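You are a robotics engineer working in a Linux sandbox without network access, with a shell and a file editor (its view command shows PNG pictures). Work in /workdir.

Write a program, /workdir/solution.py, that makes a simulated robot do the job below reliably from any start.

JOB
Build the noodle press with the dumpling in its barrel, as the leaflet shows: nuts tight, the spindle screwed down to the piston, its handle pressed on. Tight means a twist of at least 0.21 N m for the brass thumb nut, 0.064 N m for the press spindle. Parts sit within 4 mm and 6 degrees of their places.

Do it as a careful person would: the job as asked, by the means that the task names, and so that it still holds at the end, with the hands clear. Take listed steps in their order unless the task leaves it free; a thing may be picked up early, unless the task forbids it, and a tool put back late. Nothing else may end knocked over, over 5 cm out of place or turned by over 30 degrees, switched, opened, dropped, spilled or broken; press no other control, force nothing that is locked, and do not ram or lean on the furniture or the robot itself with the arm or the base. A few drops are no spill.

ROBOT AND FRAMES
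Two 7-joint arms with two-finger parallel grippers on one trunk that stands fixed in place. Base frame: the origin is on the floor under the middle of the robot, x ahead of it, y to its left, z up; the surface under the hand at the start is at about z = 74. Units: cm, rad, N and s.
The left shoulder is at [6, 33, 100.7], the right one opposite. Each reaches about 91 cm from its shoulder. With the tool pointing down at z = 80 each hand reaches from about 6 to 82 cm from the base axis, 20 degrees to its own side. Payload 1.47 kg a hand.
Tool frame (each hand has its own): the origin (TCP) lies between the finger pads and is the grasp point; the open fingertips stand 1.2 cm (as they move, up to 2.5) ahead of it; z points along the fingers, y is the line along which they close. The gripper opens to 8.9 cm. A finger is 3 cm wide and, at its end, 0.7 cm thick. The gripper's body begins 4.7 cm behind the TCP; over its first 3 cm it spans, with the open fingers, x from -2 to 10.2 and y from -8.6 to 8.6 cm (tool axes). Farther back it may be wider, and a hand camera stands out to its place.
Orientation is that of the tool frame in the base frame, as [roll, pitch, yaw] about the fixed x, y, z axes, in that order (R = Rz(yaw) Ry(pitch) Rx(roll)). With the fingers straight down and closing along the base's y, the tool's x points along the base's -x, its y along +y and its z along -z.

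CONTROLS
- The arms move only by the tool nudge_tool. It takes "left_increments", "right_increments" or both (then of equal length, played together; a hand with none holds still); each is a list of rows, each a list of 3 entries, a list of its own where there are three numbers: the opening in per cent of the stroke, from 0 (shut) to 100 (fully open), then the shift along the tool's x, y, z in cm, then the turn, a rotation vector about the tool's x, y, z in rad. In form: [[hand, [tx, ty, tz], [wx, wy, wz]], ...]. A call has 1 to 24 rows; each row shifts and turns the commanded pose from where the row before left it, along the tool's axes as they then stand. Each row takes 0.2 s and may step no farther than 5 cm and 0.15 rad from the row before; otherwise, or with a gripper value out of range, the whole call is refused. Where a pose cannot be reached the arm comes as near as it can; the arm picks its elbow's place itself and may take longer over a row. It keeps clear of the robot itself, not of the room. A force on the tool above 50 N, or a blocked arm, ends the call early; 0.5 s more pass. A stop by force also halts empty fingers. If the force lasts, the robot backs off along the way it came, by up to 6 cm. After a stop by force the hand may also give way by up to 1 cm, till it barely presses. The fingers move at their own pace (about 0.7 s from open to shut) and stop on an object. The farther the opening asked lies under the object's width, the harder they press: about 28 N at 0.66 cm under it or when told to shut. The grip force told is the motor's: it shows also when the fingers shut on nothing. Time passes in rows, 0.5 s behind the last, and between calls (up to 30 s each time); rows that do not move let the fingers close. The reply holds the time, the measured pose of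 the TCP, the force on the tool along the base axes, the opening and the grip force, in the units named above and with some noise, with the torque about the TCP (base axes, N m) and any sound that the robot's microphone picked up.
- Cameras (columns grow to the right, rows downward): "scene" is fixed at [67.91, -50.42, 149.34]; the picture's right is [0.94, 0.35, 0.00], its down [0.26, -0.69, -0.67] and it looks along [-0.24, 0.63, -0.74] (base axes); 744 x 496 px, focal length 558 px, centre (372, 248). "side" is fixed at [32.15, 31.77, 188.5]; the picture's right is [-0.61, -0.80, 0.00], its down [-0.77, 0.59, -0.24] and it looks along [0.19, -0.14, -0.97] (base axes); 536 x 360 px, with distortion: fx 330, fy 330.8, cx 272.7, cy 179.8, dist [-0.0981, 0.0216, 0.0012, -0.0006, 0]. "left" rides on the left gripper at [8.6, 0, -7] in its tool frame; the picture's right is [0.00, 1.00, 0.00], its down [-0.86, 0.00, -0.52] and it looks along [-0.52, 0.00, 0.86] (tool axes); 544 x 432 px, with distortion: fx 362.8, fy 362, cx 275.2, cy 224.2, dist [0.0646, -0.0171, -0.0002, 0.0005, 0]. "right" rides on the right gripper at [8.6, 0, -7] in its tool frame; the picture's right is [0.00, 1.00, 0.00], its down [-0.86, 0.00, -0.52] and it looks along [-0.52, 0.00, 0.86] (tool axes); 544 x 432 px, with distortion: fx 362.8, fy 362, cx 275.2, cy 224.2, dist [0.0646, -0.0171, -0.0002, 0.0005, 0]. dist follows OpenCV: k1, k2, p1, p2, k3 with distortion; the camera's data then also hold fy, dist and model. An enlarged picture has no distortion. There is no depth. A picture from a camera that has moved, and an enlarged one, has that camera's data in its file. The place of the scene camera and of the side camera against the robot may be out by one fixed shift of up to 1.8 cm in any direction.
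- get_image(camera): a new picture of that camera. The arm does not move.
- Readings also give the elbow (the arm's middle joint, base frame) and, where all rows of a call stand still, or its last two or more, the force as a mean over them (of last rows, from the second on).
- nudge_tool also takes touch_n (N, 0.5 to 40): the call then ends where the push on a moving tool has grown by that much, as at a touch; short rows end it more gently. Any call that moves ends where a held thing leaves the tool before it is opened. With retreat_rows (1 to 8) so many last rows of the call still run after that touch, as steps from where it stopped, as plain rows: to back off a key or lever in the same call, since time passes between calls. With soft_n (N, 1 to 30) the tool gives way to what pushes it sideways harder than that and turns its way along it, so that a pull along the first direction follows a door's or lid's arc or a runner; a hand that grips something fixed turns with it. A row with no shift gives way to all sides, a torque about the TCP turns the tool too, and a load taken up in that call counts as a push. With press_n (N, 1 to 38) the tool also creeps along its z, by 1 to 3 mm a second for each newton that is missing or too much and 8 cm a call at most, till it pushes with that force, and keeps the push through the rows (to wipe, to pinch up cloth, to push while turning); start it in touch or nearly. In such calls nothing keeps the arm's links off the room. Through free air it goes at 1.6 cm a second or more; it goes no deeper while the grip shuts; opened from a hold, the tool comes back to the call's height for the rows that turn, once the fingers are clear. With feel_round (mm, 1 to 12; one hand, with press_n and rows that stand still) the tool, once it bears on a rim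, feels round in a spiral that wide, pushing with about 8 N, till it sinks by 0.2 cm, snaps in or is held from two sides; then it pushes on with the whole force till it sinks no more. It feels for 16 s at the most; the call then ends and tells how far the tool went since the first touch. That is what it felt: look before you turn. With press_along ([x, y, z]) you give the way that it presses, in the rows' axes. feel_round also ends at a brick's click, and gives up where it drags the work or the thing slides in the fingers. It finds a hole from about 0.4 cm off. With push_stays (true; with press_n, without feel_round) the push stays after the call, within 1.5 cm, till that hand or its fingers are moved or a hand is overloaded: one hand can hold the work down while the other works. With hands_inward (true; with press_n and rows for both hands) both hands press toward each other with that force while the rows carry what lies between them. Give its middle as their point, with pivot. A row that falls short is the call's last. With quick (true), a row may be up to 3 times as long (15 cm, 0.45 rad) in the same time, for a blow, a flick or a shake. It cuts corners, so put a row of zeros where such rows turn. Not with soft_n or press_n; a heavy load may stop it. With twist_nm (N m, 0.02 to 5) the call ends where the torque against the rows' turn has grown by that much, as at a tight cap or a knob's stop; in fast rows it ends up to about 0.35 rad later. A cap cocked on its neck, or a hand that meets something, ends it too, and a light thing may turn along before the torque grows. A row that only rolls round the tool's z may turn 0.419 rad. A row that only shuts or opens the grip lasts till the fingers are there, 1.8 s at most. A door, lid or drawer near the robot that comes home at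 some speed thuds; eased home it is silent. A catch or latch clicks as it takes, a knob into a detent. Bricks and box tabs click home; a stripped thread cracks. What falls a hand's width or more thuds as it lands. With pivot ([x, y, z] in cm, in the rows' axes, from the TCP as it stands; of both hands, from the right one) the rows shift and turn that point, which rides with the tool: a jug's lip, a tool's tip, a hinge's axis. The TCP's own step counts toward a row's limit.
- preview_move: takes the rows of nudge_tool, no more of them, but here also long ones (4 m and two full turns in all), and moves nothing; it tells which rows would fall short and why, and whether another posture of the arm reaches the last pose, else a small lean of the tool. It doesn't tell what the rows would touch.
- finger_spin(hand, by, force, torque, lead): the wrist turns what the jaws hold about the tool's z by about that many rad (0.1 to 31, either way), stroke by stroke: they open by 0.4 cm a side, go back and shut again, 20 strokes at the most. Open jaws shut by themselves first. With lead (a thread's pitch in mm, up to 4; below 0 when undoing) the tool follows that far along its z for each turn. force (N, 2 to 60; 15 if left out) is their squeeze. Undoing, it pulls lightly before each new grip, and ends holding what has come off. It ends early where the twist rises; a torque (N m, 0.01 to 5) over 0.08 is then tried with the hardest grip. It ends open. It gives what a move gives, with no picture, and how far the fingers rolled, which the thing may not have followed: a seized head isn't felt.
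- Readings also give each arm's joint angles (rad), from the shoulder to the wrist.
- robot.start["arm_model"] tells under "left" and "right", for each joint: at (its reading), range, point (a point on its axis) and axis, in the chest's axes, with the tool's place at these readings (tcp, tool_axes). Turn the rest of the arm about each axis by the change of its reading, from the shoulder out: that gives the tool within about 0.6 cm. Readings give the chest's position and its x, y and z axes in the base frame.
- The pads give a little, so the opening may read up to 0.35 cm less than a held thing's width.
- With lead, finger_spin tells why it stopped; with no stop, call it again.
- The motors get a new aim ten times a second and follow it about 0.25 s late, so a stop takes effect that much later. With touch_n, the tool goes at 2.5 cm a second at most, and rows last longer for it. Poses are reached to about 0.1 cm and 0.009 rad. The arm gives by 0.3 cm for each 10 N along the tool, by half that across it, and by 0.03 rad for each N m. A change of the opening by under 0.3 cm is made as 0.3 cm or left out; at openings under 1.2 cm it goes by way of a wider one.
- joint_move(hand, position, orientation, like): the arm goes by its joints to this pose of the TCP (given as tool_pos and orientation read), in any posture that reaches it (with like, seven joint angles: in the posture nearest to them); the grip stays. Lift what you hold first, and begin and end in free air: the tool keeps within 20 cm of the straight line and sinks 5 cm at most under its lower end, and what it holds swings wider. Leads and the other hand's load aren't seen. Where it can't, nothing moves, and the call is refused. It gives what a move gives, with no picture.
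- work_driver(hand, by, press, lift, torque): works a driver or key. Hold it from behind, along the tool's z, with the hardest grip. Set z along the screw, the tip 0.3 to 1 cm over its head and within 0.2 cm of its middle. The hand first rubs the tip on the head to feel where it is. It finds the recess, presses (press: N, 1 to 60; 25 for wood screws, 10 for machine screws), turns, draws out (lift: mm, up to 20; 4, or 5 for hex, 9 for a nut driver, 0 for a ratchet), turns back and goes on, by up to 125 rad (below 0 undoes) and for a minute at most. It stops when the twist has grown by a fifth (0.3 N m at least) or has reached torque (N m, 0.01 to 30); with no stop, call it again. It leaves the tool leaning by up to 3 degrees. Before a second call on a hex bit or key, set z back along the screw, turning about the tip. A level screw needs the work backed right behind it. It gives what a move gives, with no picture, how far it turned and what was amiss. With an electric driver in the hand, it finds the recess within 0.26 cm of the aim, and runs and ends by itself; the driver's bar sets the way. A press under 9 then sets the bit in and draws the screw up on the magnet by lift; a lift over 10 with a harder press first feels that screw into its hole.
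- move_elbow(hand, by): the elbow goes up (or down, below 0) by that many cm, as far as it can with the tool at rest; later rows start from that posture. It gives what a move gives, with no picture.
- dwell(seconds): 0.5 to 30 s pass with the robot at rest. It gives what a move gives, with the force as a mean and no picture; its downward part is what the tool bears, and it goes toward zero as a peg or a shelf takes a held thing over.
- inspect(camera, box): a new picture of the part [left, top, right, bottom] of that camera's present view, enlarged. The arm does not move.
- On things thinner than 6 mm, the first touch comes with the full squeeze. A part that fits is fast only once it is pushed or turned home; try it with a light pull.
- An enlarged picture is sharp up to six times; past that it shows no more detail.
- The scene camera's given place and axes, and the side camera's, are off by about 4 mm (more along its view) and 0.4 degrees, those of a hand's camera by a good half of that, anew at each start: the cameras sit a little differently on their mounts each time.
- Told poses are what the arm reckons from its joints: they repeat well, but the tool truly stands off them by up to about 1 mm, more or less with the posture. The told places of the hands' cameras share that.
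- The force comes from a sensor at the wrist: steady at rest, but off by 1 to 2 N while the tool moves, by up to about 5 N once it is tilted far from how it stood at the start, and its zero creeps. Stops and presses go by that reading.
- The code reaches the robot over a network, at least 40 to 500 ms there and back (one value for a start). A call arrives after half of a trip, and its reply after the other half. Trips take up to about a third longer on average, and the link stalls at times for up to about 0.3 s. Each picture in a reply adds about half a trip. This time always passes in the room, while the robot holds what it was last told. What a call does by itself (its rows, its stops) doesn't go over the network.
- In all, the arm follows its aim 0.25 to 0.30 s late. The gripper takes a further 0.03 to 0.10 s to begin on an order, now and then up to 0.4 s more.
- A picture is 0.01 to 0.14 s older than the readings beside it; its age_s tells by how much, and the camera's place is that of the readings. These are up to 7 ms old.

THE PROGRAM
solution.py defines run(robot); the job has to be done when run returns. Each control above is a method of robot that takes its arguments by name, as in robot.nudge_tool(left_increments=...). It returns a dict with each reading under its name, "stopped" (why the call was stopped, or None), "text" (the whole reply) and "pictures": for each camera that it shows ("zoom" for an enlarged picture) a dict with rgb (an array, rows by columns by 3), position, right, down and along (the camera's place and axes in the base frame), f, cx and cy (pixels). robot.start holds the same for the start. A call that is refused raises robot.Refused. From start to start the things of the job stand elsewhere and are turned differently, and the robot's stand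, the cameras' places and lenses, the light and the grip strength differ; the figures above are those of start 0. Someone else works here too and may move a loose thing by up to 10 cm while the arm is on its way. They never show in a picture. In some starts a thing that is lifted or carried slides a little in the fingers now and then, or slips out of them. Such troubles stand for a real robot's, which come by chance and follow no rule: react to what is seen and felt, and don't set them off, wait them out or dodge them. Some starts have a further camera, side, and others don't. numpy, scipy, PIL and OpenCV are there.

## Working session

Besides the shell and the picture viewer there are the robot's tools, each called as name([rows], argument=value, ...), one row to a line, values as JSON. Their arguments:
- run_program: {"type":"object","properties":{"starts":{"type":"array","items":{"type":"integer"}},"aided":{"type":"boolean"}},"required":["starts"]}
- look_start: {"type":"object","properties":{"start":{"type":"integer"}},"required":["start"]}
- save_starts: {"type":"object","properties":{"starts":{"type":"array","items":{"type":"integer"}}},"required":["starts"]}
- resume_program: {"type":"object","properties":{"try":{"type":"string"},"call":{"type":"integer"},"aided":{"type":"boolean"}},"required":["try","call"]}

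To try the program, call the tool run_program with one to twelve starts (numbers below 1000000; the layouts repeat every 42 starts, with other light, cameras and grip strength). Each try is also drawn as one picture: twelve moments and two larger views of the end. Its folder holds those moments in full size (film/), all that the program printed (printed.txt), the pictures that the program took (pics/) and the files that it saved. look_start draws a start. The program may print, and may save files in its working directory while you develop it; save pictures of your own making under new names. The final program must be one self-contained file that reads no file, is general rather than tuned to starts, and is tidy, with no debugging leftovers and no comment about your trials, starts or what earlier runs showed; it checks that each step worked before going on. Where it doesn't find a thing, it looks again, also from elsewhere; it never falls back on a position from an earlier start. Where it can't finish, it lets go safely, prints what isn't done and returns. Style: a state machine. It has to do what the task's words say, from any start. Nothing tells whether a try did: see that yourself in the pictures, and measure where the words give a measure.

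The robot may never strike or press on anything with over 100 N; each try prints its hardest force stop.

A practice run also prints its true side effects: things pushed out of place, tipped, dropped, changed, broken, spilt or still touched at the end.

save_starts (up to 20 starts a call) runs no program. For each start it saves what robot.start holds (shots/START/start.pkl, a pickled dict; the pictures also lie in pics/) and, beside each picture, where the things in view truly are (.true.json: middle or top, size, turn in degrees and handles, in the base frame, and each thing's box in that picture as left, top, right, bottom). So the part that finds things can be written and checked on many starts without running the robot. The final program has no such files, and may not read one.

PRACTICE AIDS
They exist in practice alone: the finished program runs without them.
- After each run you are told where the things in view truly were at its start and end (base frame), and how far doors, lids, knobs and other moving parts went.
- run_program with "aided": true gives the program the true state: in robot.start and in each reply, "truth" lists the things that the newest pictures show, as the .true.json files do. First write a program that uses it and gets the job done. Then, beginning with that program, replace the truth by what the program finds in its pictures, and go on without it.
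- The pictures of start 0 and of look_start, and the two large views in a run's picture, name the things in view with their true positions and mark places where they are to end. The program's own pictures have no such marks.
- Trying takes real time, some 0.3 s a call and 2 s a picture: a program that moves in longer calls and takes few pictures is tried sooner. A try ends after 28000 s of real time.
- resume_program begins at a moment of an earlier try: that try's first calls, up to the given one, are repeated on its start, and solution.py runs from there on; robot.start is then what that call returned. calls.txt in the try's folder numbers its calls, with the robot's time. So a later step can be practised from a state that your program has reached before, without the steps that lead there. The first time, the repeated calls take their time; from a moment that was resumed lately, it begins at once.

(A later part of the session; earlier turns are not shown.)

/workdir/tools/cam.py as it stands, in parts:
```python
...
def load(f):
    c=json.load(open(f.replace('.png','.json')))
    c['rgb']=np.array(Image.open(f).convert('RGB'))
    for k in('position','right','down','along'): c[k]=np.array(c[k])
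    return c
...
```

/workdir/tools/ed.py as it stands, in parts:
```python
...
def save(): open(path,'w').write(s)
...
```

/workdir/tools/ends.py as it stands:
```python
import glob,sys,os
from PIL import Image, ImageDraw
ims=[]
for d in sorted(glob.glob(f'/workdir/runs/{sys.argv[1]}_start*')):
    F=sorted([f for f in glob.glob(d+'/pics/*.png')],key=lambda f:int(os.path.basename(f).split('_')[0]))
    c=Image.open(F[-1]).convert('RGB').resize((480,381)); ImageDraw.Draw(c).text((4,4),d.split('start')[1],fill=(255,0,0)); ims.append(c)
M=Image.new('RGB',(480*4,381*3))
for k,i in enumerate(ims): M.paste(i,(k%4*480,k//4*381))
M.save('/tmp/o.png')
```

run_program(starts=[216,217,218,219,220,221,222,223,224,225,226,254], aided=false)

```text
start 216: the program ran to its end; ended at 1369 s after 664 calls; force stops 0; side effects: none; picture: runs/092_start216/film.png
truly, at the start (base frame, cm): cast iron press foot middle [53.8, 10.1, 75.6], turned -92.0 degrees; catch dish middle [46.0, 30.4, 75.2], turned -89.0 degrees; three-cornered plate middle [46.9, 50.9, 74.8], turned -89.0 degrees; three-armed yoke middle [62.4, 51.3, 75.4], turned -89.0 degrees; press leg middle [67.2, -8.5, 84.4], turned -90.0 degrees; brass sleeve middle [57.7, -8.5, 79.1], turned -90.0 degrees; press leg middle [67.2, -16.0, 84.4], turned -90.0 degrees; brass sleeve middle [57.7, -16.0, 79.1], turned -90.0 degrees; press leg middle [67.2, -23.5, 84.4], turned -90.0 degrees; brass sleeve middle [57.7, -23.5, 79.1], turned -90.0 degrees; holed die cup middle [57.0, 29.6, 75.6], turned -89.0 degrees; press barrel middle [57.7, -33.0, 77.5], turned -90.0 degrees; rice dumpling middle [43.7, -33.0, 76.1], turned -90.0 degrees; press piston middle [49.2, -23.5, 77.0], turned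 -90.0 degrees; brass thumb nut middle [42.2, -8.5, 75.1], turned -90.0 degrees; brass thumb nut middle [42.2, -16.0, 75.1], turned -90.0 degrees
truly, at the end (base frame, cm): cast iron press foot middle [53.8, 10.1, 75.6], turned -92.0 degrees; catch dish middle [53.8, 10.1, 76.2], turned -90.0 degrees; three-cornered plate middle [55.6, 10.0, 83.6], turned -92.0 degrees; three-armed yoke middle [55.6, 10.0, 94.5], turned -93.0 degrees; press leg middle [61.0, 9.8, 85.4], turned -4.0 degrees; brass sleeve middle [61.0, 9.8, 88.7], turned -61.0 degrees; press leg middle [50.4, 16.4, 85.4], turned 26.0 degrees; brass sleeve middle [50.4, 16.5, 88.7], turned -105.0 degrees; press leg middle [50.0, 4.0, 85.4], turned -34.0 degrees; brass sleeve middle [50.0, 4.0, 88.7], turned -63.0 degrees; holed die cup middle [53.9, 10.0, 84.4], turned -92.0 degrees; press barrel middle [53.9, 10.1, 86.7], turned -2.0 degrees; rice dumpling middle [53.9, 10.1, 85.3], turned -32.0 degrees; press piston middle [53.9, 10.2, 89.6], turned -47.0 degrees; brass thumb nut middle [61.0, 9.8, 95.0], turned -113.0 degrees; brass thumb nut middle [50.5, 16.4, 95.0], turned -168.0 degrees
plate: the left hand fell short: stopped in row 4 (left hand): the held thing left the tool; the commanded pose is now the measured one
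The noodle press is built.

start 217: the program ran to its end; ended at 1295 s after 626 calls; force stops 0; side effects: none; picture: runs/092_start217/film.png
truly, at the start (base frame, cm): cast iron press foot middle [51.2, 20.0, 75.6], turned -90.0 degrees; catch dish middle [40.7, 40.0, 75.2], turned -90.0 degrees; three-cornered plate middle [42.0, 60.5, 74.8], turned -90.0 degrees; three-armed yoke middle [57.5, 60.5, 75.4], turned -90.0 degrees; press leg middle [62.2, 1.5, 84.4], turned -90.0 degrees; brass sleeve middle [52.7, 1.5, 79.1], turned -90.0 degrees; press leg middle [62.2, -6.0, 84.4], turned -90.0 degrees; brass sleeve middle [52.7, -6.0, 79.1], turned -90.0 degrees; press leg middle [62.2, -13.5, 84.4], turned -90.0 degrees; brass sleeve middle [52.7, -13.5, 79.1], turned -90.0 degrees; holed die cup middle [51.7, 39.0, 75.6], turned -90.0 degrees; press barrel middle [52.7, -23.0, 77.5], turned -90.0 degrees; rice dumpling middle [38.7, -23.0, 76.1], turned -90.0 degrees; press piston middle [44.2, -13.5, 77.0], turned -90.0 degrees; brass thumb nut middle [37.2, 1.5, 75.1], turned -90.0 degrees; brass thumb nut middle [37.2, -6.0, 75.1], turned -90.0 degrees
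truly, at the end (base frame, cm): cast iron press foot middle [51.2, 20.0, 75.6], turned -90.0 degrees; catch dish middle [51.2, 20.2, 76.2], turned -76.0 degrees; three-cornered plate middle [53.0, 20.0, 83.6], turned -90.0 degrees; three-armed yoke middle [53.0, 20.0, 94.5], turned -90.0 degrees; press leg middle [58.4, 20.0, 85.4], turned -2.0 degrees; brass sleeve middle [58.4, 20.0, 88.7], turned -57.0 degrees; press leg middle [47.6, 26.2, 85.4], turned -62.0 degrees; brass sleeve middle [47.6, 26.2, 88.7], turned -58.0 degrees; press leg middle [47.6, 13.8, 85.4], turned -32.0 degrees; brass sleeve middle [47.6, 13.7, 88.7], turned -73.0 degrees; holed die cup middle [51.2, 20.0, 84.4], turned 150.0 degrees; press barrel middle [51.2, 19.9, 86.7], turned 15.0 degrees; rice dumpling middle [51.2, 19.9, 85.3], turned -82.0 degrees; press piston middle [51.2, 19.9, 89.6], turned -46.0 degrees; brass thumb nut middle [58.4, 20.0, 95.0], turned -111.0 degrees; brass thumb nut middle [47.6, 26.2, 95.0], turned -172.0 degrees
The noodle press is built.

start 218: the program ran to its end; ended at 1534 s after 712 calls; force stops 0; side effects: none; picture: runs/092_start218/film.png
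truly, at the start (base frame, cm): cast iron press foot middle [56.2, 15.0, 75.6], turned -90.0 degrees; catch dish middle [44.2, 37.3, 75.2], turned -89.0 degrees; three-cornered plate middle [45.2, 57.8, 74.8], turned -89.0 degrees; three-armed yoke middle [60.7, 58.0, 75.4], turned -89.0 degrees; press leg middle [67.2, -3.5, 84.4], turned -90.0 degrees; brass sleeve middle [57.7, -3.5, 79.1], turned -90.0 degrees; press leg middle [67.2, -11.0, 84.4], turned -90.0 degrees; brass sleeve middle [57.7, -11.0, 79.1], turned -90.0 degrees; press leg middle [67.2, -18.5, 84.4], turned -90.0 degrees; brass sleeve middle [57.7, -18.5, 79.1], turned -90.0 degrees; holed die cup middle [55.2, 36.5, 75.6], turned -89.0 degrees; press barrel middle [57.7, -28.0, 77.5], turned -90.0 degrees; rice dumpling middle [43.7, -28.0, 76.1], turned -90.0 degrees; press piston middle [49.2, -18.5, 77.0], turned -90.0 degrees; brass thumb nut middle [42.2, -3.5, 75.1], turned -90.0 degrees; brass thumb nut middle [42.2, -11.0, 75.1], turned -90.0 degrees
truly, at the end (base frame, cm): cast iron press foot middle [56.2, 15.0, 75.6], turned -90.0 degrees; catch dish middle [56.2, 15.1, 76.2], turned -74.0 degrees; three-cornered plate middle [58.0, 15.0, 83.6], turned -90.0 degrees; three-armed yoke middle [58.0, 15.0, 94.5], turned -90.0 degrees; press leg middle [63.4, 15.0, 85.4], turned -92.0 degrees; brass sleeve middle [63.4, 15.0, 88.7], turned -59.0 degrees; press leg middle [52.6, 21.2, 85.4], turned 28.0 degrees; brass sleeve middle [52.6, 21.2, 88.7], turned -58.0 degrees; press leg middle [52.6, 8.8, 85.4], turned -32.0 degrees; brass sleeve middle [52.6, 8.8, 88.7], turned -61.0 degrees; holed die cup middle [56.2, 14.9, 84.4], turned -1.0 degrees; press barrel middle [56.2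, 14.8, 86.7], turned -169.0 degrees; rice dumpling middle [56.0, 14.9, 85.3], turned -107.0 degrees; press piston middle [56.2, 14.8, 89.6], turned -45.0 degrees; brass thumb nut middle [63.4, 15.0, 95.0], turned -111.0 degrees; brass thumb nut middle [52.6, 21.2, 95.0], turned -171.0 degrees
cup: it is not where it was
cup: it is not where it was
barrel: the right hand fell short: stopped in row 4 (right hand): the held thing left the tool; the commanded pose is now the measured one
The noodle press is built.

start 219: the program ran to its end; ended at 1495 s after 655 calls; force stops 0; side effects: none; picture: runs/092_start219/film.png
truly, at the start (base frame, cm): cast iron press foot middle [46.2, 20.0, 75.6], turned -90.0 degrees; catch dish middle [35.7, 40.0, 75.2], turned -90.0 degrees; three-cornered plate middle [37.0, 60.5, 74.8], turned -90.0 degrees; three-armed yoke middle [52.5, 60.5, 75.4], turned -90.0 degrees; press leg middle [57.2, 1.5, 84.4], turned -90.0 degrees; brass sleeve middle [47.7, 1.5, 79.1], turned -90.0 degrees; press leg middle [57.2, -6.0, 84.4], turned -90.0 degrees; brass sleeve middle [47.7, -6.0, 79.1], turned -90.0 degrees; press leg middle [57.2, -13.5, 84.4], turned -90.0 degrees; brass sleeve middle [47.7, -13.5, 79.1], turned -90.0 degrees; holed die cup middle [46.7, 39.0, 75.6], turned -90.0 degrees; press barrel middle [47.7, -23.0, 77.5], turned -90.0 degrees; rice dumpling middle [33.7, -23.0, 76.1], turned -90.0 degrees; press piston middle [39.2, -13.5, 77.0], turned -90.0 degrees; brass thumb nut middle [32.2, 1.5, 75.1], turned -90.0 degrees; brass thumb nut middle [32.2, -6.0, 75.1], turned -90.0 degrees
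truly, at the end (base frame, cm): cast iron press foot middle [45.9, 19.6, 75.6], turned -89.0 degrees; catch dish middle [46.0, 19.8, 76.2], turned -76.0 degrees; three-cornered plate middle [47.7, 19.7, 83.6], turned -90.0 degrees; three-armed yoke middle [47.8, 19.6, 94.5], turned -89.0 degrees; press leg middle [53.1, 19.7, 85.4], turned -92.0 degrees; brass sleeve middle [53.2, 19.7, 88.7], turned -59.0 degrees; press leg middle [42.3, 25.8, 85.4], turned -62.0 degrees; brass sleeve middle [42.3, 25.8, 88.7], turned -59.0 degrees; press leg middle [42.4, 13.3, 85.4], turned -31.0 degrees; brass sleeve middle [42.5, 13.3, 88.7], turned -73.0 degrees; holed die cup middle [45.9, 19.6, 84.4], turned 136.0 degrees; press barrel middle [46.0, 19.6, 86.7], turned -105.0 degrees; rice dumpling middle [46.0, 19.7, 85.3], turned -81.0 degrees; press piston middle [46.0, 19.7, 89.6], turned -30.0 degrees; brass thumb nut middle [53.1, 19.7, 95.0], turned -110.0 degrees; brass thumb nut middle [42.3, 25.8, 95.0], turned -175.0 degrees
piston: it is not where it was
The noodle press is built.

start 220: the program ran to its end; ended at 1249 s after 618 calls; force stops 0; side effects: none; picture: runs/092_start220/film.png
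truly, at the start (base frame, cm): cast iron press foot middle [50.3, 25.1, 75.6], turned -93.0 degrees; catch dish middle [41.3, 46.2, 75.2], turned -89.0 degrees; three-cornered plate middle [42.2, 66.7, 74.8], turned -89.0 degrees; three-armed yoke middle [57.7, 67.0, 75.4], turned -89.0 degrees; press leg middle [62.2, 6.5, 84.4], turned -90.0 degrees; brass sleeve middle [52.7, 6.5, 79.1], turned -90.0 degrees; press leg middle [62.2, -1.0, 84.4], turned -90.0 degrees; brass sleeve middle [52.7, -1.0, 79.1], turned -90.0 degrees; press leg middle [62.2, -8.5, 84.4], turned -90.0 degrees; brass sleeve middle [52.7, -8.5, 79.1], turned -90.0 degrees; holed die cup middle [52.3, 45.4, 75.6], turned -89.0 degrees; press barrel middle [52.7, -18.0, 77.5], turned -90.0 degrees; rice dumpling middle [38.7, -18.0, 76.1], turned -90.0 degrees; press piston middle [44.2, -8.5, 77.0], turned -90.0 degrees; brass thumb nut middle [37.2, 6.5, 75.1], turned -90.0 degrees; brass thumb nut middle [37.2, -1.0, 75.1], turned -90.0 degrees
truly, at the end (base frame, cm): cast iron press foot middle [50.3, 25.1, 75.6], turned -93.0 degrees; catch dish middle [50.3, 25.2, 76.2], turned -75.0 degrees; three-cornered plate middle [52.1, 24.9, 83.6], turned -93.0 degrees; three-armed yoke middle [52.1, 25.0, 94.5], turned -93.0 degrees; press leg middle [57.5, 24.6, 85.4], turned -5.0 degrees; brass sleeve middle [57.4, 24.7, 88.7], turned -47.0 degrees; press leg middle [47.1, 31.5, 85.4], turned -65.0 degrees; brass sleeve middle [47.1, 31.5, 88.7], turned -47.0 degrees; press leg middle [46.4, 19.0, 85.4], turned -35.0 degrees; brass sleeve middle [46.4, 19.1, 88.7], turned -63.0 degrees; holed die cup middle [50.4, 25.1, 84.4], turned 148.0 degrees; press barrel middle [50.4, 25.1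, 86.7], turned -109.0 degrees; rice dumpling middle [50.4, 24.9, 85.3], turned -84.0 degrees; press piston middle [50.5, 25.1, 89.6], turned -48.0 degrees; brass thumb nut middle [57.5, 24.6, 95.0], turned -117.0 degrees; brass thumb nut middle [47.1, 31.5, 95.0], turned -116.0 degrees
The noodle press is built.

start 221: the program ran to its end; ended at 1310 s after 656 calls; force stops 0; side effects: none; picture: runs/092_start221/film.png
truly, at the start (base frame, cm): cast iron press foot middle [55.0, 10.1, 75.6], turned -88.0 degrees; catch dish middle [45.6, 30.6, 75.2], turned -90.0 degrees; three-cornered plate middle [47.0, 51.1, 74.8], turned -90.0 degrees; three-armed yoke middle [62.5, 51.0, 75.4], turned -90.0 degrees; press leg middle [67.2, -8.5, 84.4], turned -90.0 degrees; brass sleeve middle [57.7, -8.5, 79.1], turned -90.0 degrees; press leg middle [67.2, -16.0, 84.4], turned -90.0 degrees; brass sleeve middle [57.7, -16.0, 79.1], turned -90.0 degrees; press leg middle [67.2, -23.5, 84.4], turned -90.0 degrees; brass sleeve middle [57.7, -23.5, 79.1], turned -90.0 degrees; holed die cup middle [56.6, 29.5, 75.6], turned -90.0 degrees; press barrel middle [57.7, -33.0, 77.5], turned -90.0 degrees; rice dumpling middle [43.7, -33.0, 76.1], turned -90.0 degrees; press piston middle [49.2, -23.5, 77.0], turned -90.0 degrees; brass thumb nut middle [42.2, -8.5, 75.1], turned -90.0 degrees; brass thumb nut middle [42.2, -16.0, 75.1], turned -90.0 degrees
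truly, at the end (base frame, cm): cast iron press foot middle [55.0, 10.1, 75.6], turned -88.0 degrees; catch dish middle [55.0, 10.2, 76.2], turned -83.0 degrees; three-cornered plate middle [56.8, 10.1, 83.6], turned -88.0 degrees; three-armed yoke middle [56.8, 10.1, 94.5], turned -88.0 degrees; press leg middle [62.2, 10.3, 85.4], turned 0.0 degrees; brass sleeve middle [62.2, 10.3, 88.7], turned -73.0 degrees; press leg middle [51.2, 16.2, 85.4], turned 30.0 degrees; brass sleeve middle [51.2, 16.2, 88.7], turned -102.0 degrees; press leg middle [51.6, 3.7, 85.4], turned -30.0 degrees; brass sleeve middle [51.6, 3.7, 88.7], turned -73.0 degrees; holed die cup middle [55.0, 10.0, 84.4], turned -88.0 degrees; press barrel middle [55.0, 10.1, 86.7], turned -58.0 degrees; rice dumpling middle [55.1, 10.0, 85.3], turned 70.0 degrees; press piston middle [55.0, 10.1, 89.6], turned -119.0 degrees; brass thumb nut middle [62.2, 10.3, 95.0], turned -111.0 degrees; brass thumb nut middle [51.2, 16.2, 95.0], turned -170.0 degrees
The noodle press is built.

start 222: the program ran to its end; ended at 1298 s after 641 calls; force stops 0; side effects: none; picture: runs/092_start222/film.png
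truly, at the start (base frame, cm): cast iron press foot middle [51.2, 15.0, 75.6], turned -90.0 degrees; catch dish middle [40.2, 37.7, 75.2], turned -91.0 degrees; three-cornered plate middle [42.0, 58.1, 74.8], turned -91.0 degrees; three-armed yoke middle [57.5, 57.8, 75.4], turned -91.0 degrees; press leg middle [62.2, -3.5, 84.4], turned -90.0 degrees; brass sleeve middle [52.7, -3.5, 79.1], turned -90.0 degrees; press leg middle [62.2, -11.0, 84.4], turned -90.0 degrees; brass sleeve middle [52.7, -11.0, 79.1], turned -90.0 degrees; press leg middle [62.2, -18.5, 84.4], turned -90.0 degrees; brass sleeve middle [52.7, -18.5, 79.1], turned -90.0 degrees; holed die cup middle [51.2, 36.4, 75.6], turned -91.0 degrees; press barrel middle [52.7, -28.0, 77.5], turned -90.0 degrees; rice dumpling middle [38.7, -28.0, 76.1], turned -90.0 degrees; press piston middle [44.2, -18.5, 77.0], turned -90.0 degrees; brass thumb nut middle [37.2, -3.5, 75.1], turned -90.0 degrees; brass thumb nut middle [37.2, -11.0, 75.1], turned -90.0 degrees
truly, at the end (base frame, cm): cast iron press foot middle [51.2, 15.0, 75.6], turned -90.0 degrees; catch dish middle [51.2, 15.0, 76.2], turned -92.0 degrees; three-cornered plate middle [53.0, 15.0, 83.6], turned -90.0 degrees; three-armed yoke middle [53.0, 15.0, 94.5], turned -90.0 degrees; press leg middle [58.4, 15.0, 85.4], turned -92.0 degrees; brass sleeve middle [58.4, 15.0, 88.7], turned -59.0 degrees; press leg middle [47.6, 21.3, 85.4], turned -152.0 degrees; brass sleeve middle [47.6, 21.3, 88.7], turned -59.0 degrees; press leg middle [47.6, 8.8, 85.4], turned -32.0 degrees; brass sleeve middle [47.6, 8.8, 88.7], turned -61.0 degrees; holed die cup middle [51.1, 15.0, 84.4], turned 149.0 degrees; press barrel middle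 [51.1, 15.1, 86.7], turned -61.0 degrees; rice dumpling middle [51.1, 15.1, 85.3], turned -79.0 degrees; press piston middle [51.2, 15.0, 89.6], turned -45.0 degrees; brass thumb nut middle [58.4, 15.0, 95.0], turned -111.0 degrees; brass thumb nut middle [47.6, 21.3, 95.0], turned -171.0 degrees
The noodle press is built.

start 223: the program ran to its end; ended at 1295 s after 642 calls; force stops 0; side effects: none; picture: runs/092_start223/film.png
truly, at the start (base frame, cm): cast iron press foot middle [55.5, 24.9, 75.6], turned -87.0 degrees; catch dish middle [44.7, 46.6, 75.2], turned -92.0 degrees; three-cornered plate middle [46.8, 67.0, 74.8], turned -92.0 degrees; three-armed yoke middle [62.3, 66.4, 75.4], turned -92.0 degrees; press leg middle [67.2, 6.5, 84.4], turned -90.0 degrees; brass sleeve middle [57.7, 6.5, 79.1], turned -90.0 degrees; press leg middle [67.2, -1.0, 84.4], turned -90.0 degrees; brass sleeve middle [57.7, -1.0, 79.1], turned -90.0 degrees; press leg middle [67.2, -8.5, 84.4], turned -90.0 degrees; brass sleeve middle [57.7, -8.5, 79.1], turned -90.0 degrees; holed die cup middle [55.7, 45.1, 75.6], turned -92.0 degrees; press barrel middle [57.7, -18.0, 77.5], turned -90.0 degrees; rice dumpling middle [43.7, -18.0, 76.1], turned -90.0 degrees; press piston middle [49.2, -8.5, 77.0], turned -90.0 degrees; brass thumb nut middle [42.2, 6.5, 75.1], turned -90.0 degrees; brass thumb nut middle [42.2, -1.0, 75.1], turned -90.0 degrees
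truly, at the end (base frame, cm): cast iron press foot middle [55.5, 24.9, 75.6], turned -87.0 degrees; catch dish middle [55.6, 25.0, 76.2], turned -75.0 degrees; three-cornered plate middle [57.3, 25.0, 83.6], turned -87.0 degrees; three-armed yoke middle [57.4, 25.0, 94.5], turned -88.0 degrees; press leg middle [62.7, 25.3, 85.4], turned 1.0 degrees; brass sleeve middle [62.7, 25.3, 88.7], turned -56.0 degrees; press leg middle [51.7, 31.0, 85.4], turned 31.0 degrees; brass sleeve middle [51.7, 30.9, 88.7], turned -41.0 degrees; press leg middle [52.2, 18.5, 85.4], turned -29.0 degrees; brass sleeve middle [52.2, 18.6, 88.7], turned -57.0 degrees; holed die cup middle [55.6, 24.9, 84.4], turned 151.0 degrees; press barrel middle [55.6, 24.9, 86.7], turned 78.0 degrees; rice dumpling middle [55.6, 24.7, 85.3], turned -78.0 degrees; press piston middle [55.7, 24.9, 89.6], turned -42.0 degrees; brass thumb nut middle [62.7, 25.3, 95.0], turned -108.0 degrees; brass thumb nut middle [51.7, 31.0, 95.0], turned -111.0 degrees
The noodle press is built.

start 224: the program ran to its end; ended at 1392 s after 674 calls; force stops 0; side effects: none; picture: runs/092_start224/film.png
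truly, at the start (base frame, cm): cast iron press foot middle [56.2, 15.0, 75.6], turned -90.0 degrees; catch dish middle [45.7, 35.0, 75.2], turned -90.0 degrees; three-cornered plate middle [47.0, 55.5, 74.8], turned -90.0 degrees; three-armed yoke middle [62.5, 55.5, 75.4], turned -90.0 degrees; press leg middle [67.2, -3.5, 84.4], turned -90.0 degrees; brass sleeve middle [57.7, -3.5, 79.1], turned -90.0 degrees; press leg middle [67.2, -11.0, 84.4], turned -90.0 degrees; brass sleeve middle [57.7, -11.0, 79.1], turned -90.0 degrees; press leg middle [67.2, -18.5, 84.4], turned -90.0 degrees; brass sleeve middle [57.7, -18.5, 79.1], turned -90.0 degrees; holed die cup middle [56.7, 34.0, 75.6], turned -90.0 degrees; press barrel middle [57.7, -28.0, 77.5], turned -90.0 degrees; rice dumpling middle [43.7, -28.0, 76.1], turned -90.0 degrees; press piston middle [49.2, -18.5, 77.0], turned -90.0 degrees; brass thumb nut middle [42.2, -3.5, 75.1], turned -90.0 degrees; brass thumb nut middle [42.2, -11.0, 75.1], turned -90.0 degrees
truly, at the end (base frame, cm): cast iron press foot middle [56.2, 15.0, 75.6], turned -90.0 degrees; catch dish middle [56.1, 15.0, 76.2], turned -73.0 degrees; three-cornered plate middle [58.0, 15.0, 83.6], turned -90.0 degrees; three-armed yoke middle [58.1, 15.0, 94.5], turned -90.0 degrees; press leg middle [63.4, 15.0, 85.4], turned -92.0 degrees; brass sleeve middle [63.4, 15.0, 88.7], turned -60.0 degrees; press leg middle [52.7, 21.3, 85.4], turned 29.0 degrees; brass sleeve middle [52.7, 21.2, 88.7], turned -60.0 degrees; press leg middle [52.6, 8.8, 85.4], turned -32.0 degrees; brass sleeve middle [52.6, 8.8, 88.7], turned -62.0 degrees; holed die cup middle [56.2, 15.1, 84.4], turned 151.0 degrees; press barrel middle [56.3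, 15.1, 86.7], turned 15.0 degrees; rice dumpling middle [56.1, 15.0, 85.3], turned -110.0 degrees; press piston middle [56.3, 15.2, 89.6], turned -45.0 degrees; brass thumb nut middle [63.4, 15.0, 95.0], turned -112.0 degrees; brass thumb nut middle [52.7, 21.3, 95.0], turned -121.0 degrees
dish: it is not where it was
dumpling: the left hand fell short: stopped in row 3 (left hand): the held thing left the tool; the commanded pose is now the measured one
The noodle press is built.

start 225: the program ran to its end; ended at 1363 s after 668 calls; force stops 0; side effects: none; picture: runs/092_start225/film.png
truly, at the start (base frame, cm): cast iron press foot middle [61.2, 15.1, 75.6], turned -89.0 degrees; catch dish middle [50.6, 36.9, 75.2], turned -90.0 degrees; three-cornered plate middle [51.8, 57.4, 74.8], turned -90.0 degrees; three-armed yoke middle [67.3, 57.5, 75.4], turned -90.0 degrees; press leg middle [72.2, -3.5, 84.4], turned -90.0 degrees; brass sleeve middle [62.7, -3.5, 79.1], turned -90.0 degrees; press leg middle [72.2, -11.0, 84.4], turned -90.0 degrees; brass sleeve middle [62.7, -11.0, 79.1], turned -90.0 degrees; press leg middle [72.2, -18.5, 84.4], turned -90.0 degrees; brass sleeve middle [62.7, -18.5, 79.1], turned -90.0 degrees; holed die cup middle [61.6, 36.0, 75.6], turned -90.0 degrees; press barrel middle [62.7, -28.0, 77.5], turned -90.0 degrees; rice dumpling middle [48.7, -28.0, 76.1], turned -90.0 degrees; press piston middle [54.2, -18.5, 77.0], turned -90.0 degrees; brass thumb nut middle [47.2, -3.5, 75.1], turned -90.0 degrees; brass thumb nut middle [47.2, -11.0, 75.1], turned -90.0 degrees
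truly, at the end (base frame, cm): cast iron press foot middle [61.2, 15.1, 75.6], turned -89.0 degrees; catch dish middle [61.1, 15.2, 76.2], turned -71.0 degrees; three-cornered plate middle [63.0, 15.1, 83.6], turned -90.0 degrees; three-armed yoke middle [62.9, 15.1, 94.5], turned -89.0 degrees; press leg middle [68.3, 15.1, 85.4], turned -91.0 degrees; brass sleeve middle [68.3, 15.1, 88.7], turned -28.0 degrees; press leg middle [57.5, 21.2, 85.4], turned 28.0 degrees; brass sleeve middle [57.5, 21.2, 88.7], turned -89.0 degrees; press leg middle [57.6, 8.8, 85.4], turned -32.0 degrees; brass sleeve middle [57.6, 8.8, 88.7], turned 3.0 degrees; holed die cup middle [61.2, 15.2, 84.4], turned 152.0 degrees; press barrel middle [61.2, 15.1, 86.7], turned 16.0 degrees; rice dumpling middle [61.1, 15.0, 85.3], turned -105.0 degrees; press piston middle [61.1, 15.1, 89.6], turned -134.0 degrees; brass thumb nut middle [68.3, 15.1, 95.0], turned -110.0 degrees; brass thumb nut middle [57.5, 21.2, 95.0], turned -123.0 degrees
leg: it is not where it was
The noodle press is built.

start 226: the program ran to its end; ended at 1338 s after 671 calls; force stops 0; side effects: none; picture: runs/092_start226/film.png
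truly, at the start (base frame, cm): cast iron press foot middle [59.1, 20.2, 75.6], turned -91.0 degrees; catch dish middle [50.7, 40.0, 75.2], turned -90.0 degrees; three-cornered plate middle [52.0, 60.5, 74.8], turned -90.0 degrees; three-armed yoke middle [67.5, 60.5, 75.4], turned -90.0 degrees; press leg middle [72.2, 1.5, 84.4], turned -90.0 degrees; brass sleeve middle [62.7, 1.5, 79.1], turned -90.0 degrees; press leg middle [72.2, -6.0, 84.4], turned -90.0 degrees; brass sleeve middle [62.7, -6.0, 79.1], turned -90.0 degrees; press leg middle [72.2, -13.5, 84.4], turned -90.0 degrees; brass sleeve middle [62.7, -13.5, 79.1], turned -90.0 degrees; holed die cup middle [61.7, 39.0, 75.6], turned -90.0 degrees; press barrel middle [62.7, -23.0, 77.5], turned -90.0 degrees; rice dumpling middle [48.7, -23.0, 76.1], turned -90.0 degrees; press piston middle [54.2, -13.5, 77.0], turned -90.0 degrees; brass thumb nut middle [47.2, 1.5, 75.1], turned -90.0 degrees; brass thumb nut middle [47.2, -6.0, 75.1], turned -90.0 degrees
truly, at the end (base frame, cm): cast iron press foot middle [59.1, 20.2, 75.6], turned -91.0 degrees; catch dish middle [59.1, 20.3, 76.2], turned -73.0 degrees; three-cornered plate middle [60.9, 20.2, 83.6], turned -91.0 degrees; three-armed yoke middle [60.9, 20.1, 94.5], turned -91.0 degrees; press leg middle [66.3, 20.0, 85.4], turned -93.0 degrees; brass sleeve middle [66.3, 20.1, 88.7], turned -60.0 degrees; press leg middle [55.6, 26.5, 85.4], turned 27.0 degrees; brass sleeve middle [55.7, 26.5, 88.7], turned -45.0 degrees; press leg middle [55.4, 14.0, 85.4], turned -34.0 degrees; brass sleeve middle [55.3, 14.0, 88.7], turned -30.0 degrees; holed die cup middle [59.2, 20.1, 84.4], turned 134.0 degrees; press barrel middle [59.3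, 20.1, 86.7], turned -107.0 degrees; rice dumpling middle [59.2, 20.1, 85.3], turned -81.0 degrees; press piston middle [59.3, 20.0, 89.6], turned -47.0 degrees; brass thumb nut middle [66.3, 20.0, 95.0], turned -94.0 degrees; brass thumb nut middle [55.6, 26.5, 95.0], turned -115.0 degrees
nut: the left hand fell short: stopped in row 6 (left hand): the held thing left the tool; the commanded pose is now the measured one
spindle: it is not in the fingers
The noodle press is built.

start 254: the program ran to its end; ended at 1343 s after 653 calls; force stops 0; side effects: none; picture: runs/092_start254/film.png
truly, at the start (base frame, cm): cast iron press foot middle [61.2, 15.0, 75.6], turned -90.0 degrees; catch dish middle [51.1, 36.1, 75.2], turned -88.0 degrees; three-cornered plate middle [51.7, 56.6, 74.8], turned -88.0 degrees; three-armed yoke middle [67.2, 57.2, 75.4], turned -88.0 degrees; press leg middle [72.2, -3.5, 84.4], turned -90.0 degrees; brass sleeve middle [62.7, -3.5, 79.1], turned -90.0 degrees; press leg middle [72.2, -11.0, 84.4], turned -90.0 degrees; brass sleeve middle [62.7, -11.0, 79.1], turned -90.0 degrees; press leg middle [72.2, -18.5, 84.4], turned -90.0 degrees; brass sleeve middle [62.7, -18.5, 79.1], turned -90.0 degrees; holed die cup middle [62.2, 35.5, 75.6], turned -88.0 degrees; press barrel middle [62.7, -28.0, 77.5], turned -90.0 degrees; rice dumpling middle [48.7, -28.0, 76.1], turned -90.0 degrees; press piston middle [54.2, -18.5, 77.0], turned -90.0 degrees; brass thumb nut middle [47.2, -3.5, 75.1], turned -90.0 degrees; brass thumb nut middle [47.2, -11.0, 75.1], turned -90.0 degrees
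truly, at the end (base frame, cm): cast iron press foot middle [61.2, 15.0, 75.6], turned -90.0 degrees; catch dish middle [61.2, 14.9, 76.2], turned -73.0 degrees; three-cornered plate middle [63.0, 15.0, 83.6], turned -90.0 degrees; three-armed yoke middle [63.0, 15.0, 94.5], turned -90.0 degrees; press leg middle [68.4, 15.0, 85.4], turned -92.0 degrees; brass sleeve middle [68.4, 15.0, 88.7], turned -30.0 degrees; press leg middle [57.6, 21.2, 85.4], turned 28.0 degrees; brass sleeve middle [57.5, 21.2, 88.7], turned -89.0 degrees; press leg middle [57.6, 8.8, 85.4], turned -32.0 degrees; brass sleeve middle [57.7, 8.8, 88.7], turned 3.0 degrees; holed die cup middle [61.3, 14.9, 84.4], turned 152.0 degrees; press barrel middle [61.3, 14.9, 86.7], turned 15.0 degrees; rice dumpling middle [61.2, 15.1, 85.3], turned -105.0 degrees; press piston middle [61.3, 14.9, 89.6], turned -135.0 degrees; brass thumb nut middle [68.4, 15.0, 95.0], turned -111.0 degrees; brass thumb nut middle [57.6, 21.2, 95.0], turned -172.0 degrees
The noodle press is built.
```

```bash
cd /workdir && PYTHONPATH=tools:$PYTHONPATH python3 tools/ends.py 092; cmp solution.py runs/092_start254/solution.py && echo "solution.py is the tested build"; python3 - <<'E'
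import glob,json,numpy as np
from PIL import Image, ImageDraw
feet={216:(53.8,10.1),217:(51.2,20),218:(56.2,15),219:(45.9,19.6),220:(50.3,25.1),221:(55,10.1),222:(51.2,15),223:(55.5,24.9),224:(56.2,15),225:(61.2,15.1),226:(59.1,20.2),254:(61.2,15)}
T=[]
for n,(x,y) in feet.items():
    d=f'/workdir/runs/092_start{n}/'; c=json.load(open(d+'pics/000_scene.json'))
    im=Image.open(sorted(glob.glob(d+'film/*.png'))[-1]).convert('RGB'); k=im.width/Image.open(d+'pics/000_scene.png').width
    v=np.array([x,y,88.])-c['position']; z=v@c['along']; u,w=k*(c['cx']+c['f']*(v@c['right'])/z),k*(c['cy']+c['f']*(v@c['down'])/z); r=k*c['f']*18/z
    t=im.crop((int(u-r),int(w-r),int(u+r),int(w+r))).resize((440,440),Image.LANCZOS); ImageDraw.Draw(t).text((4,4),str(n),fill=(255,0,0)); T.append(np.array(t))
Image.fromarray(np.vstack([np.hstack(T[i:i+4]) for i in (0,4,8)])).save('/tmp/o1.png')
E
```

```text
solution.py is the tested build
```

View /tmp/o.png

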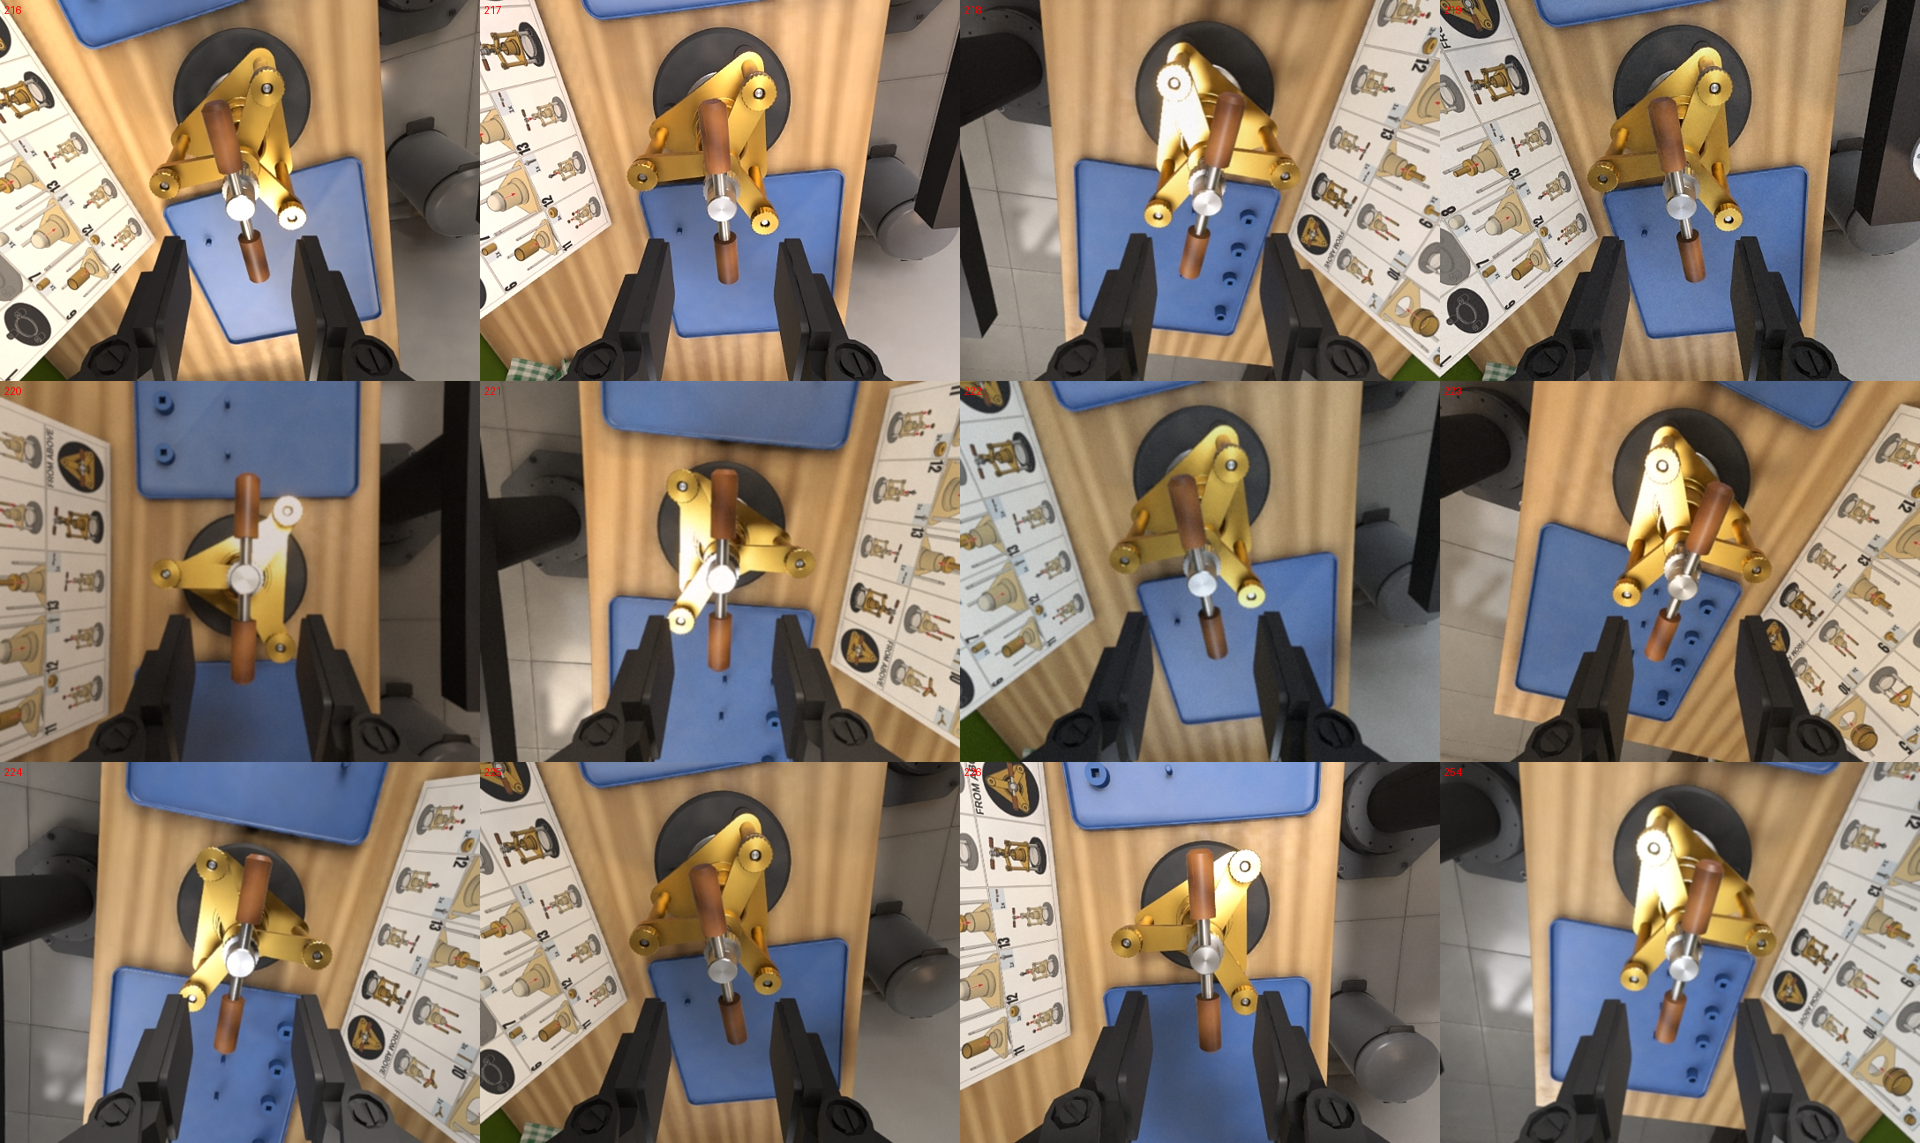

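View /tmp/o1.png

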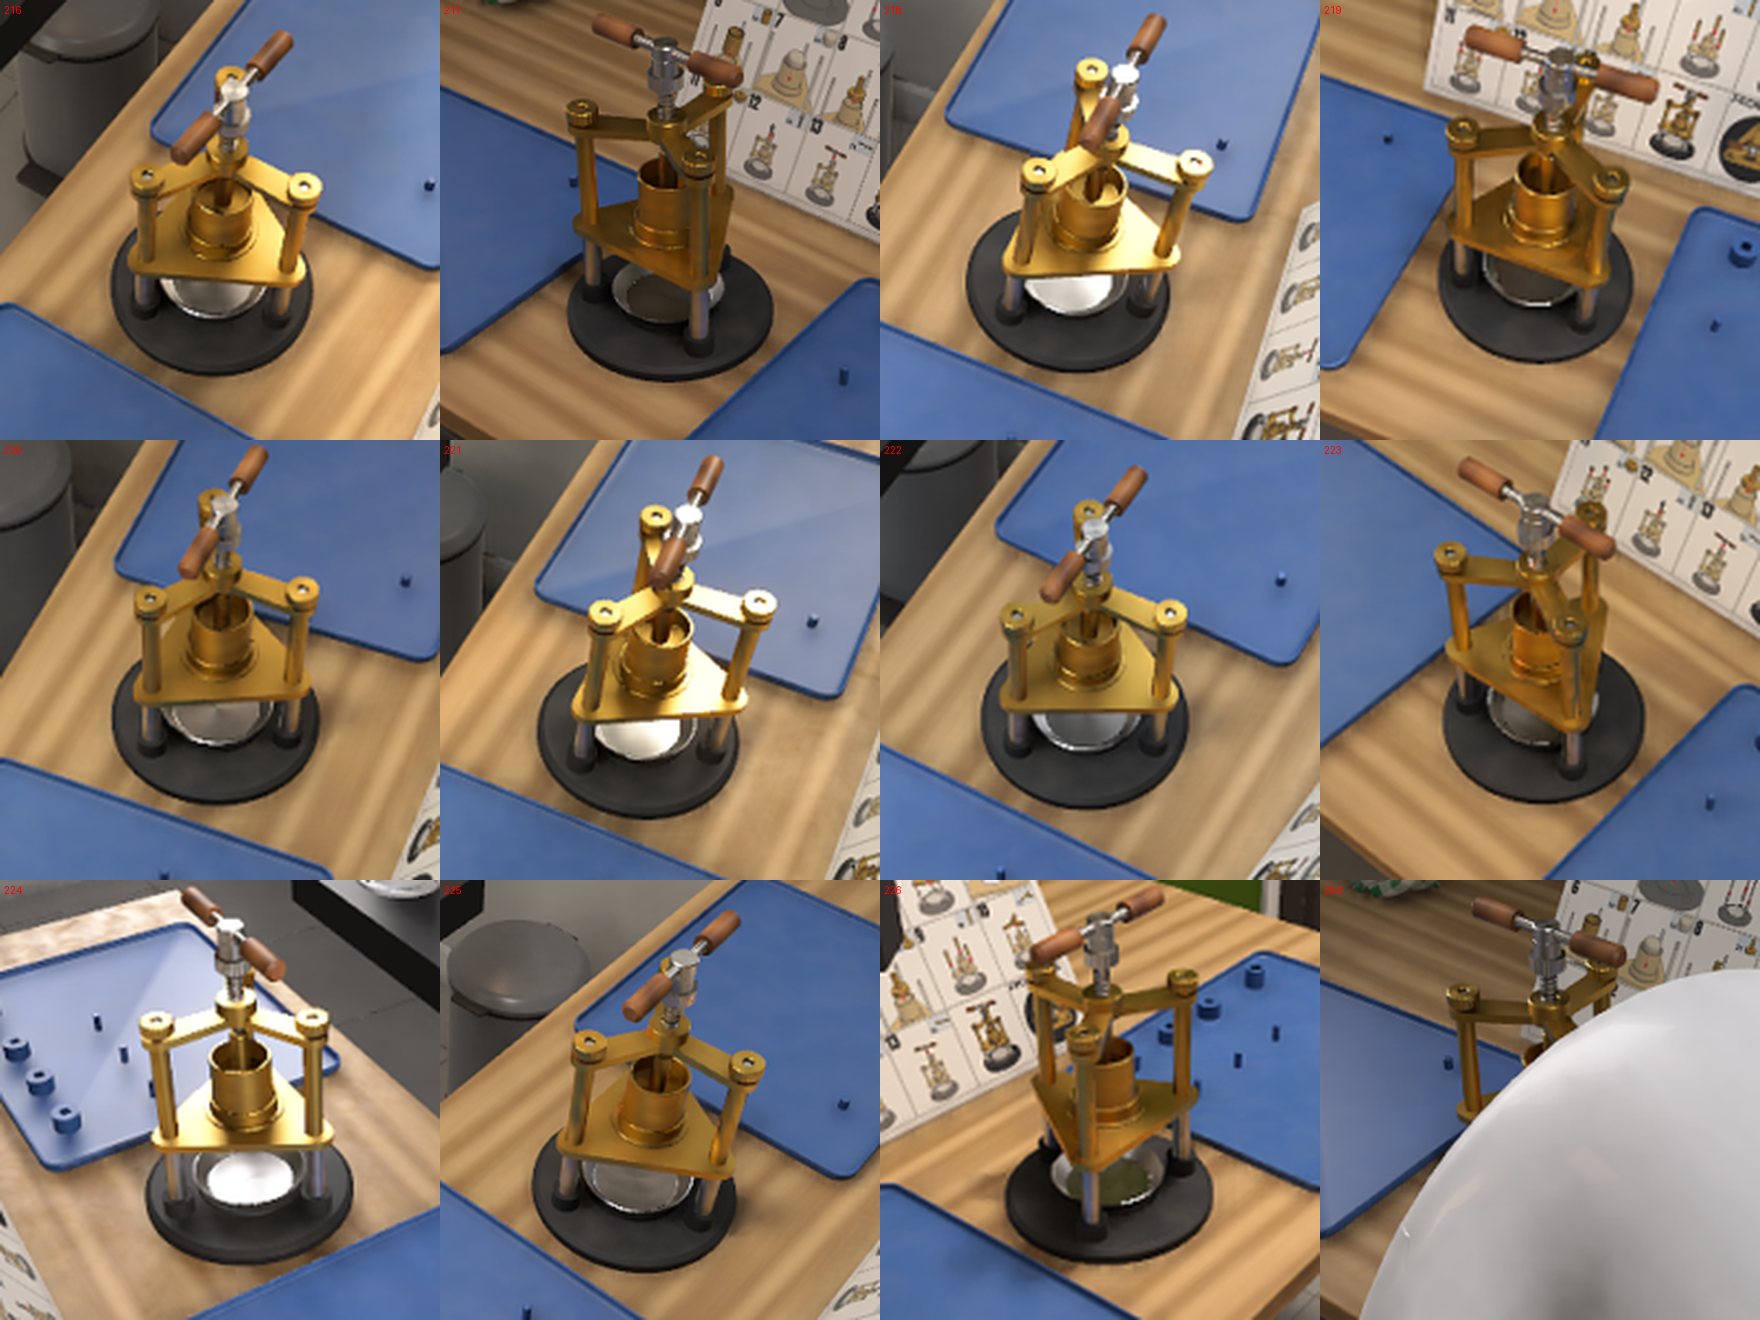

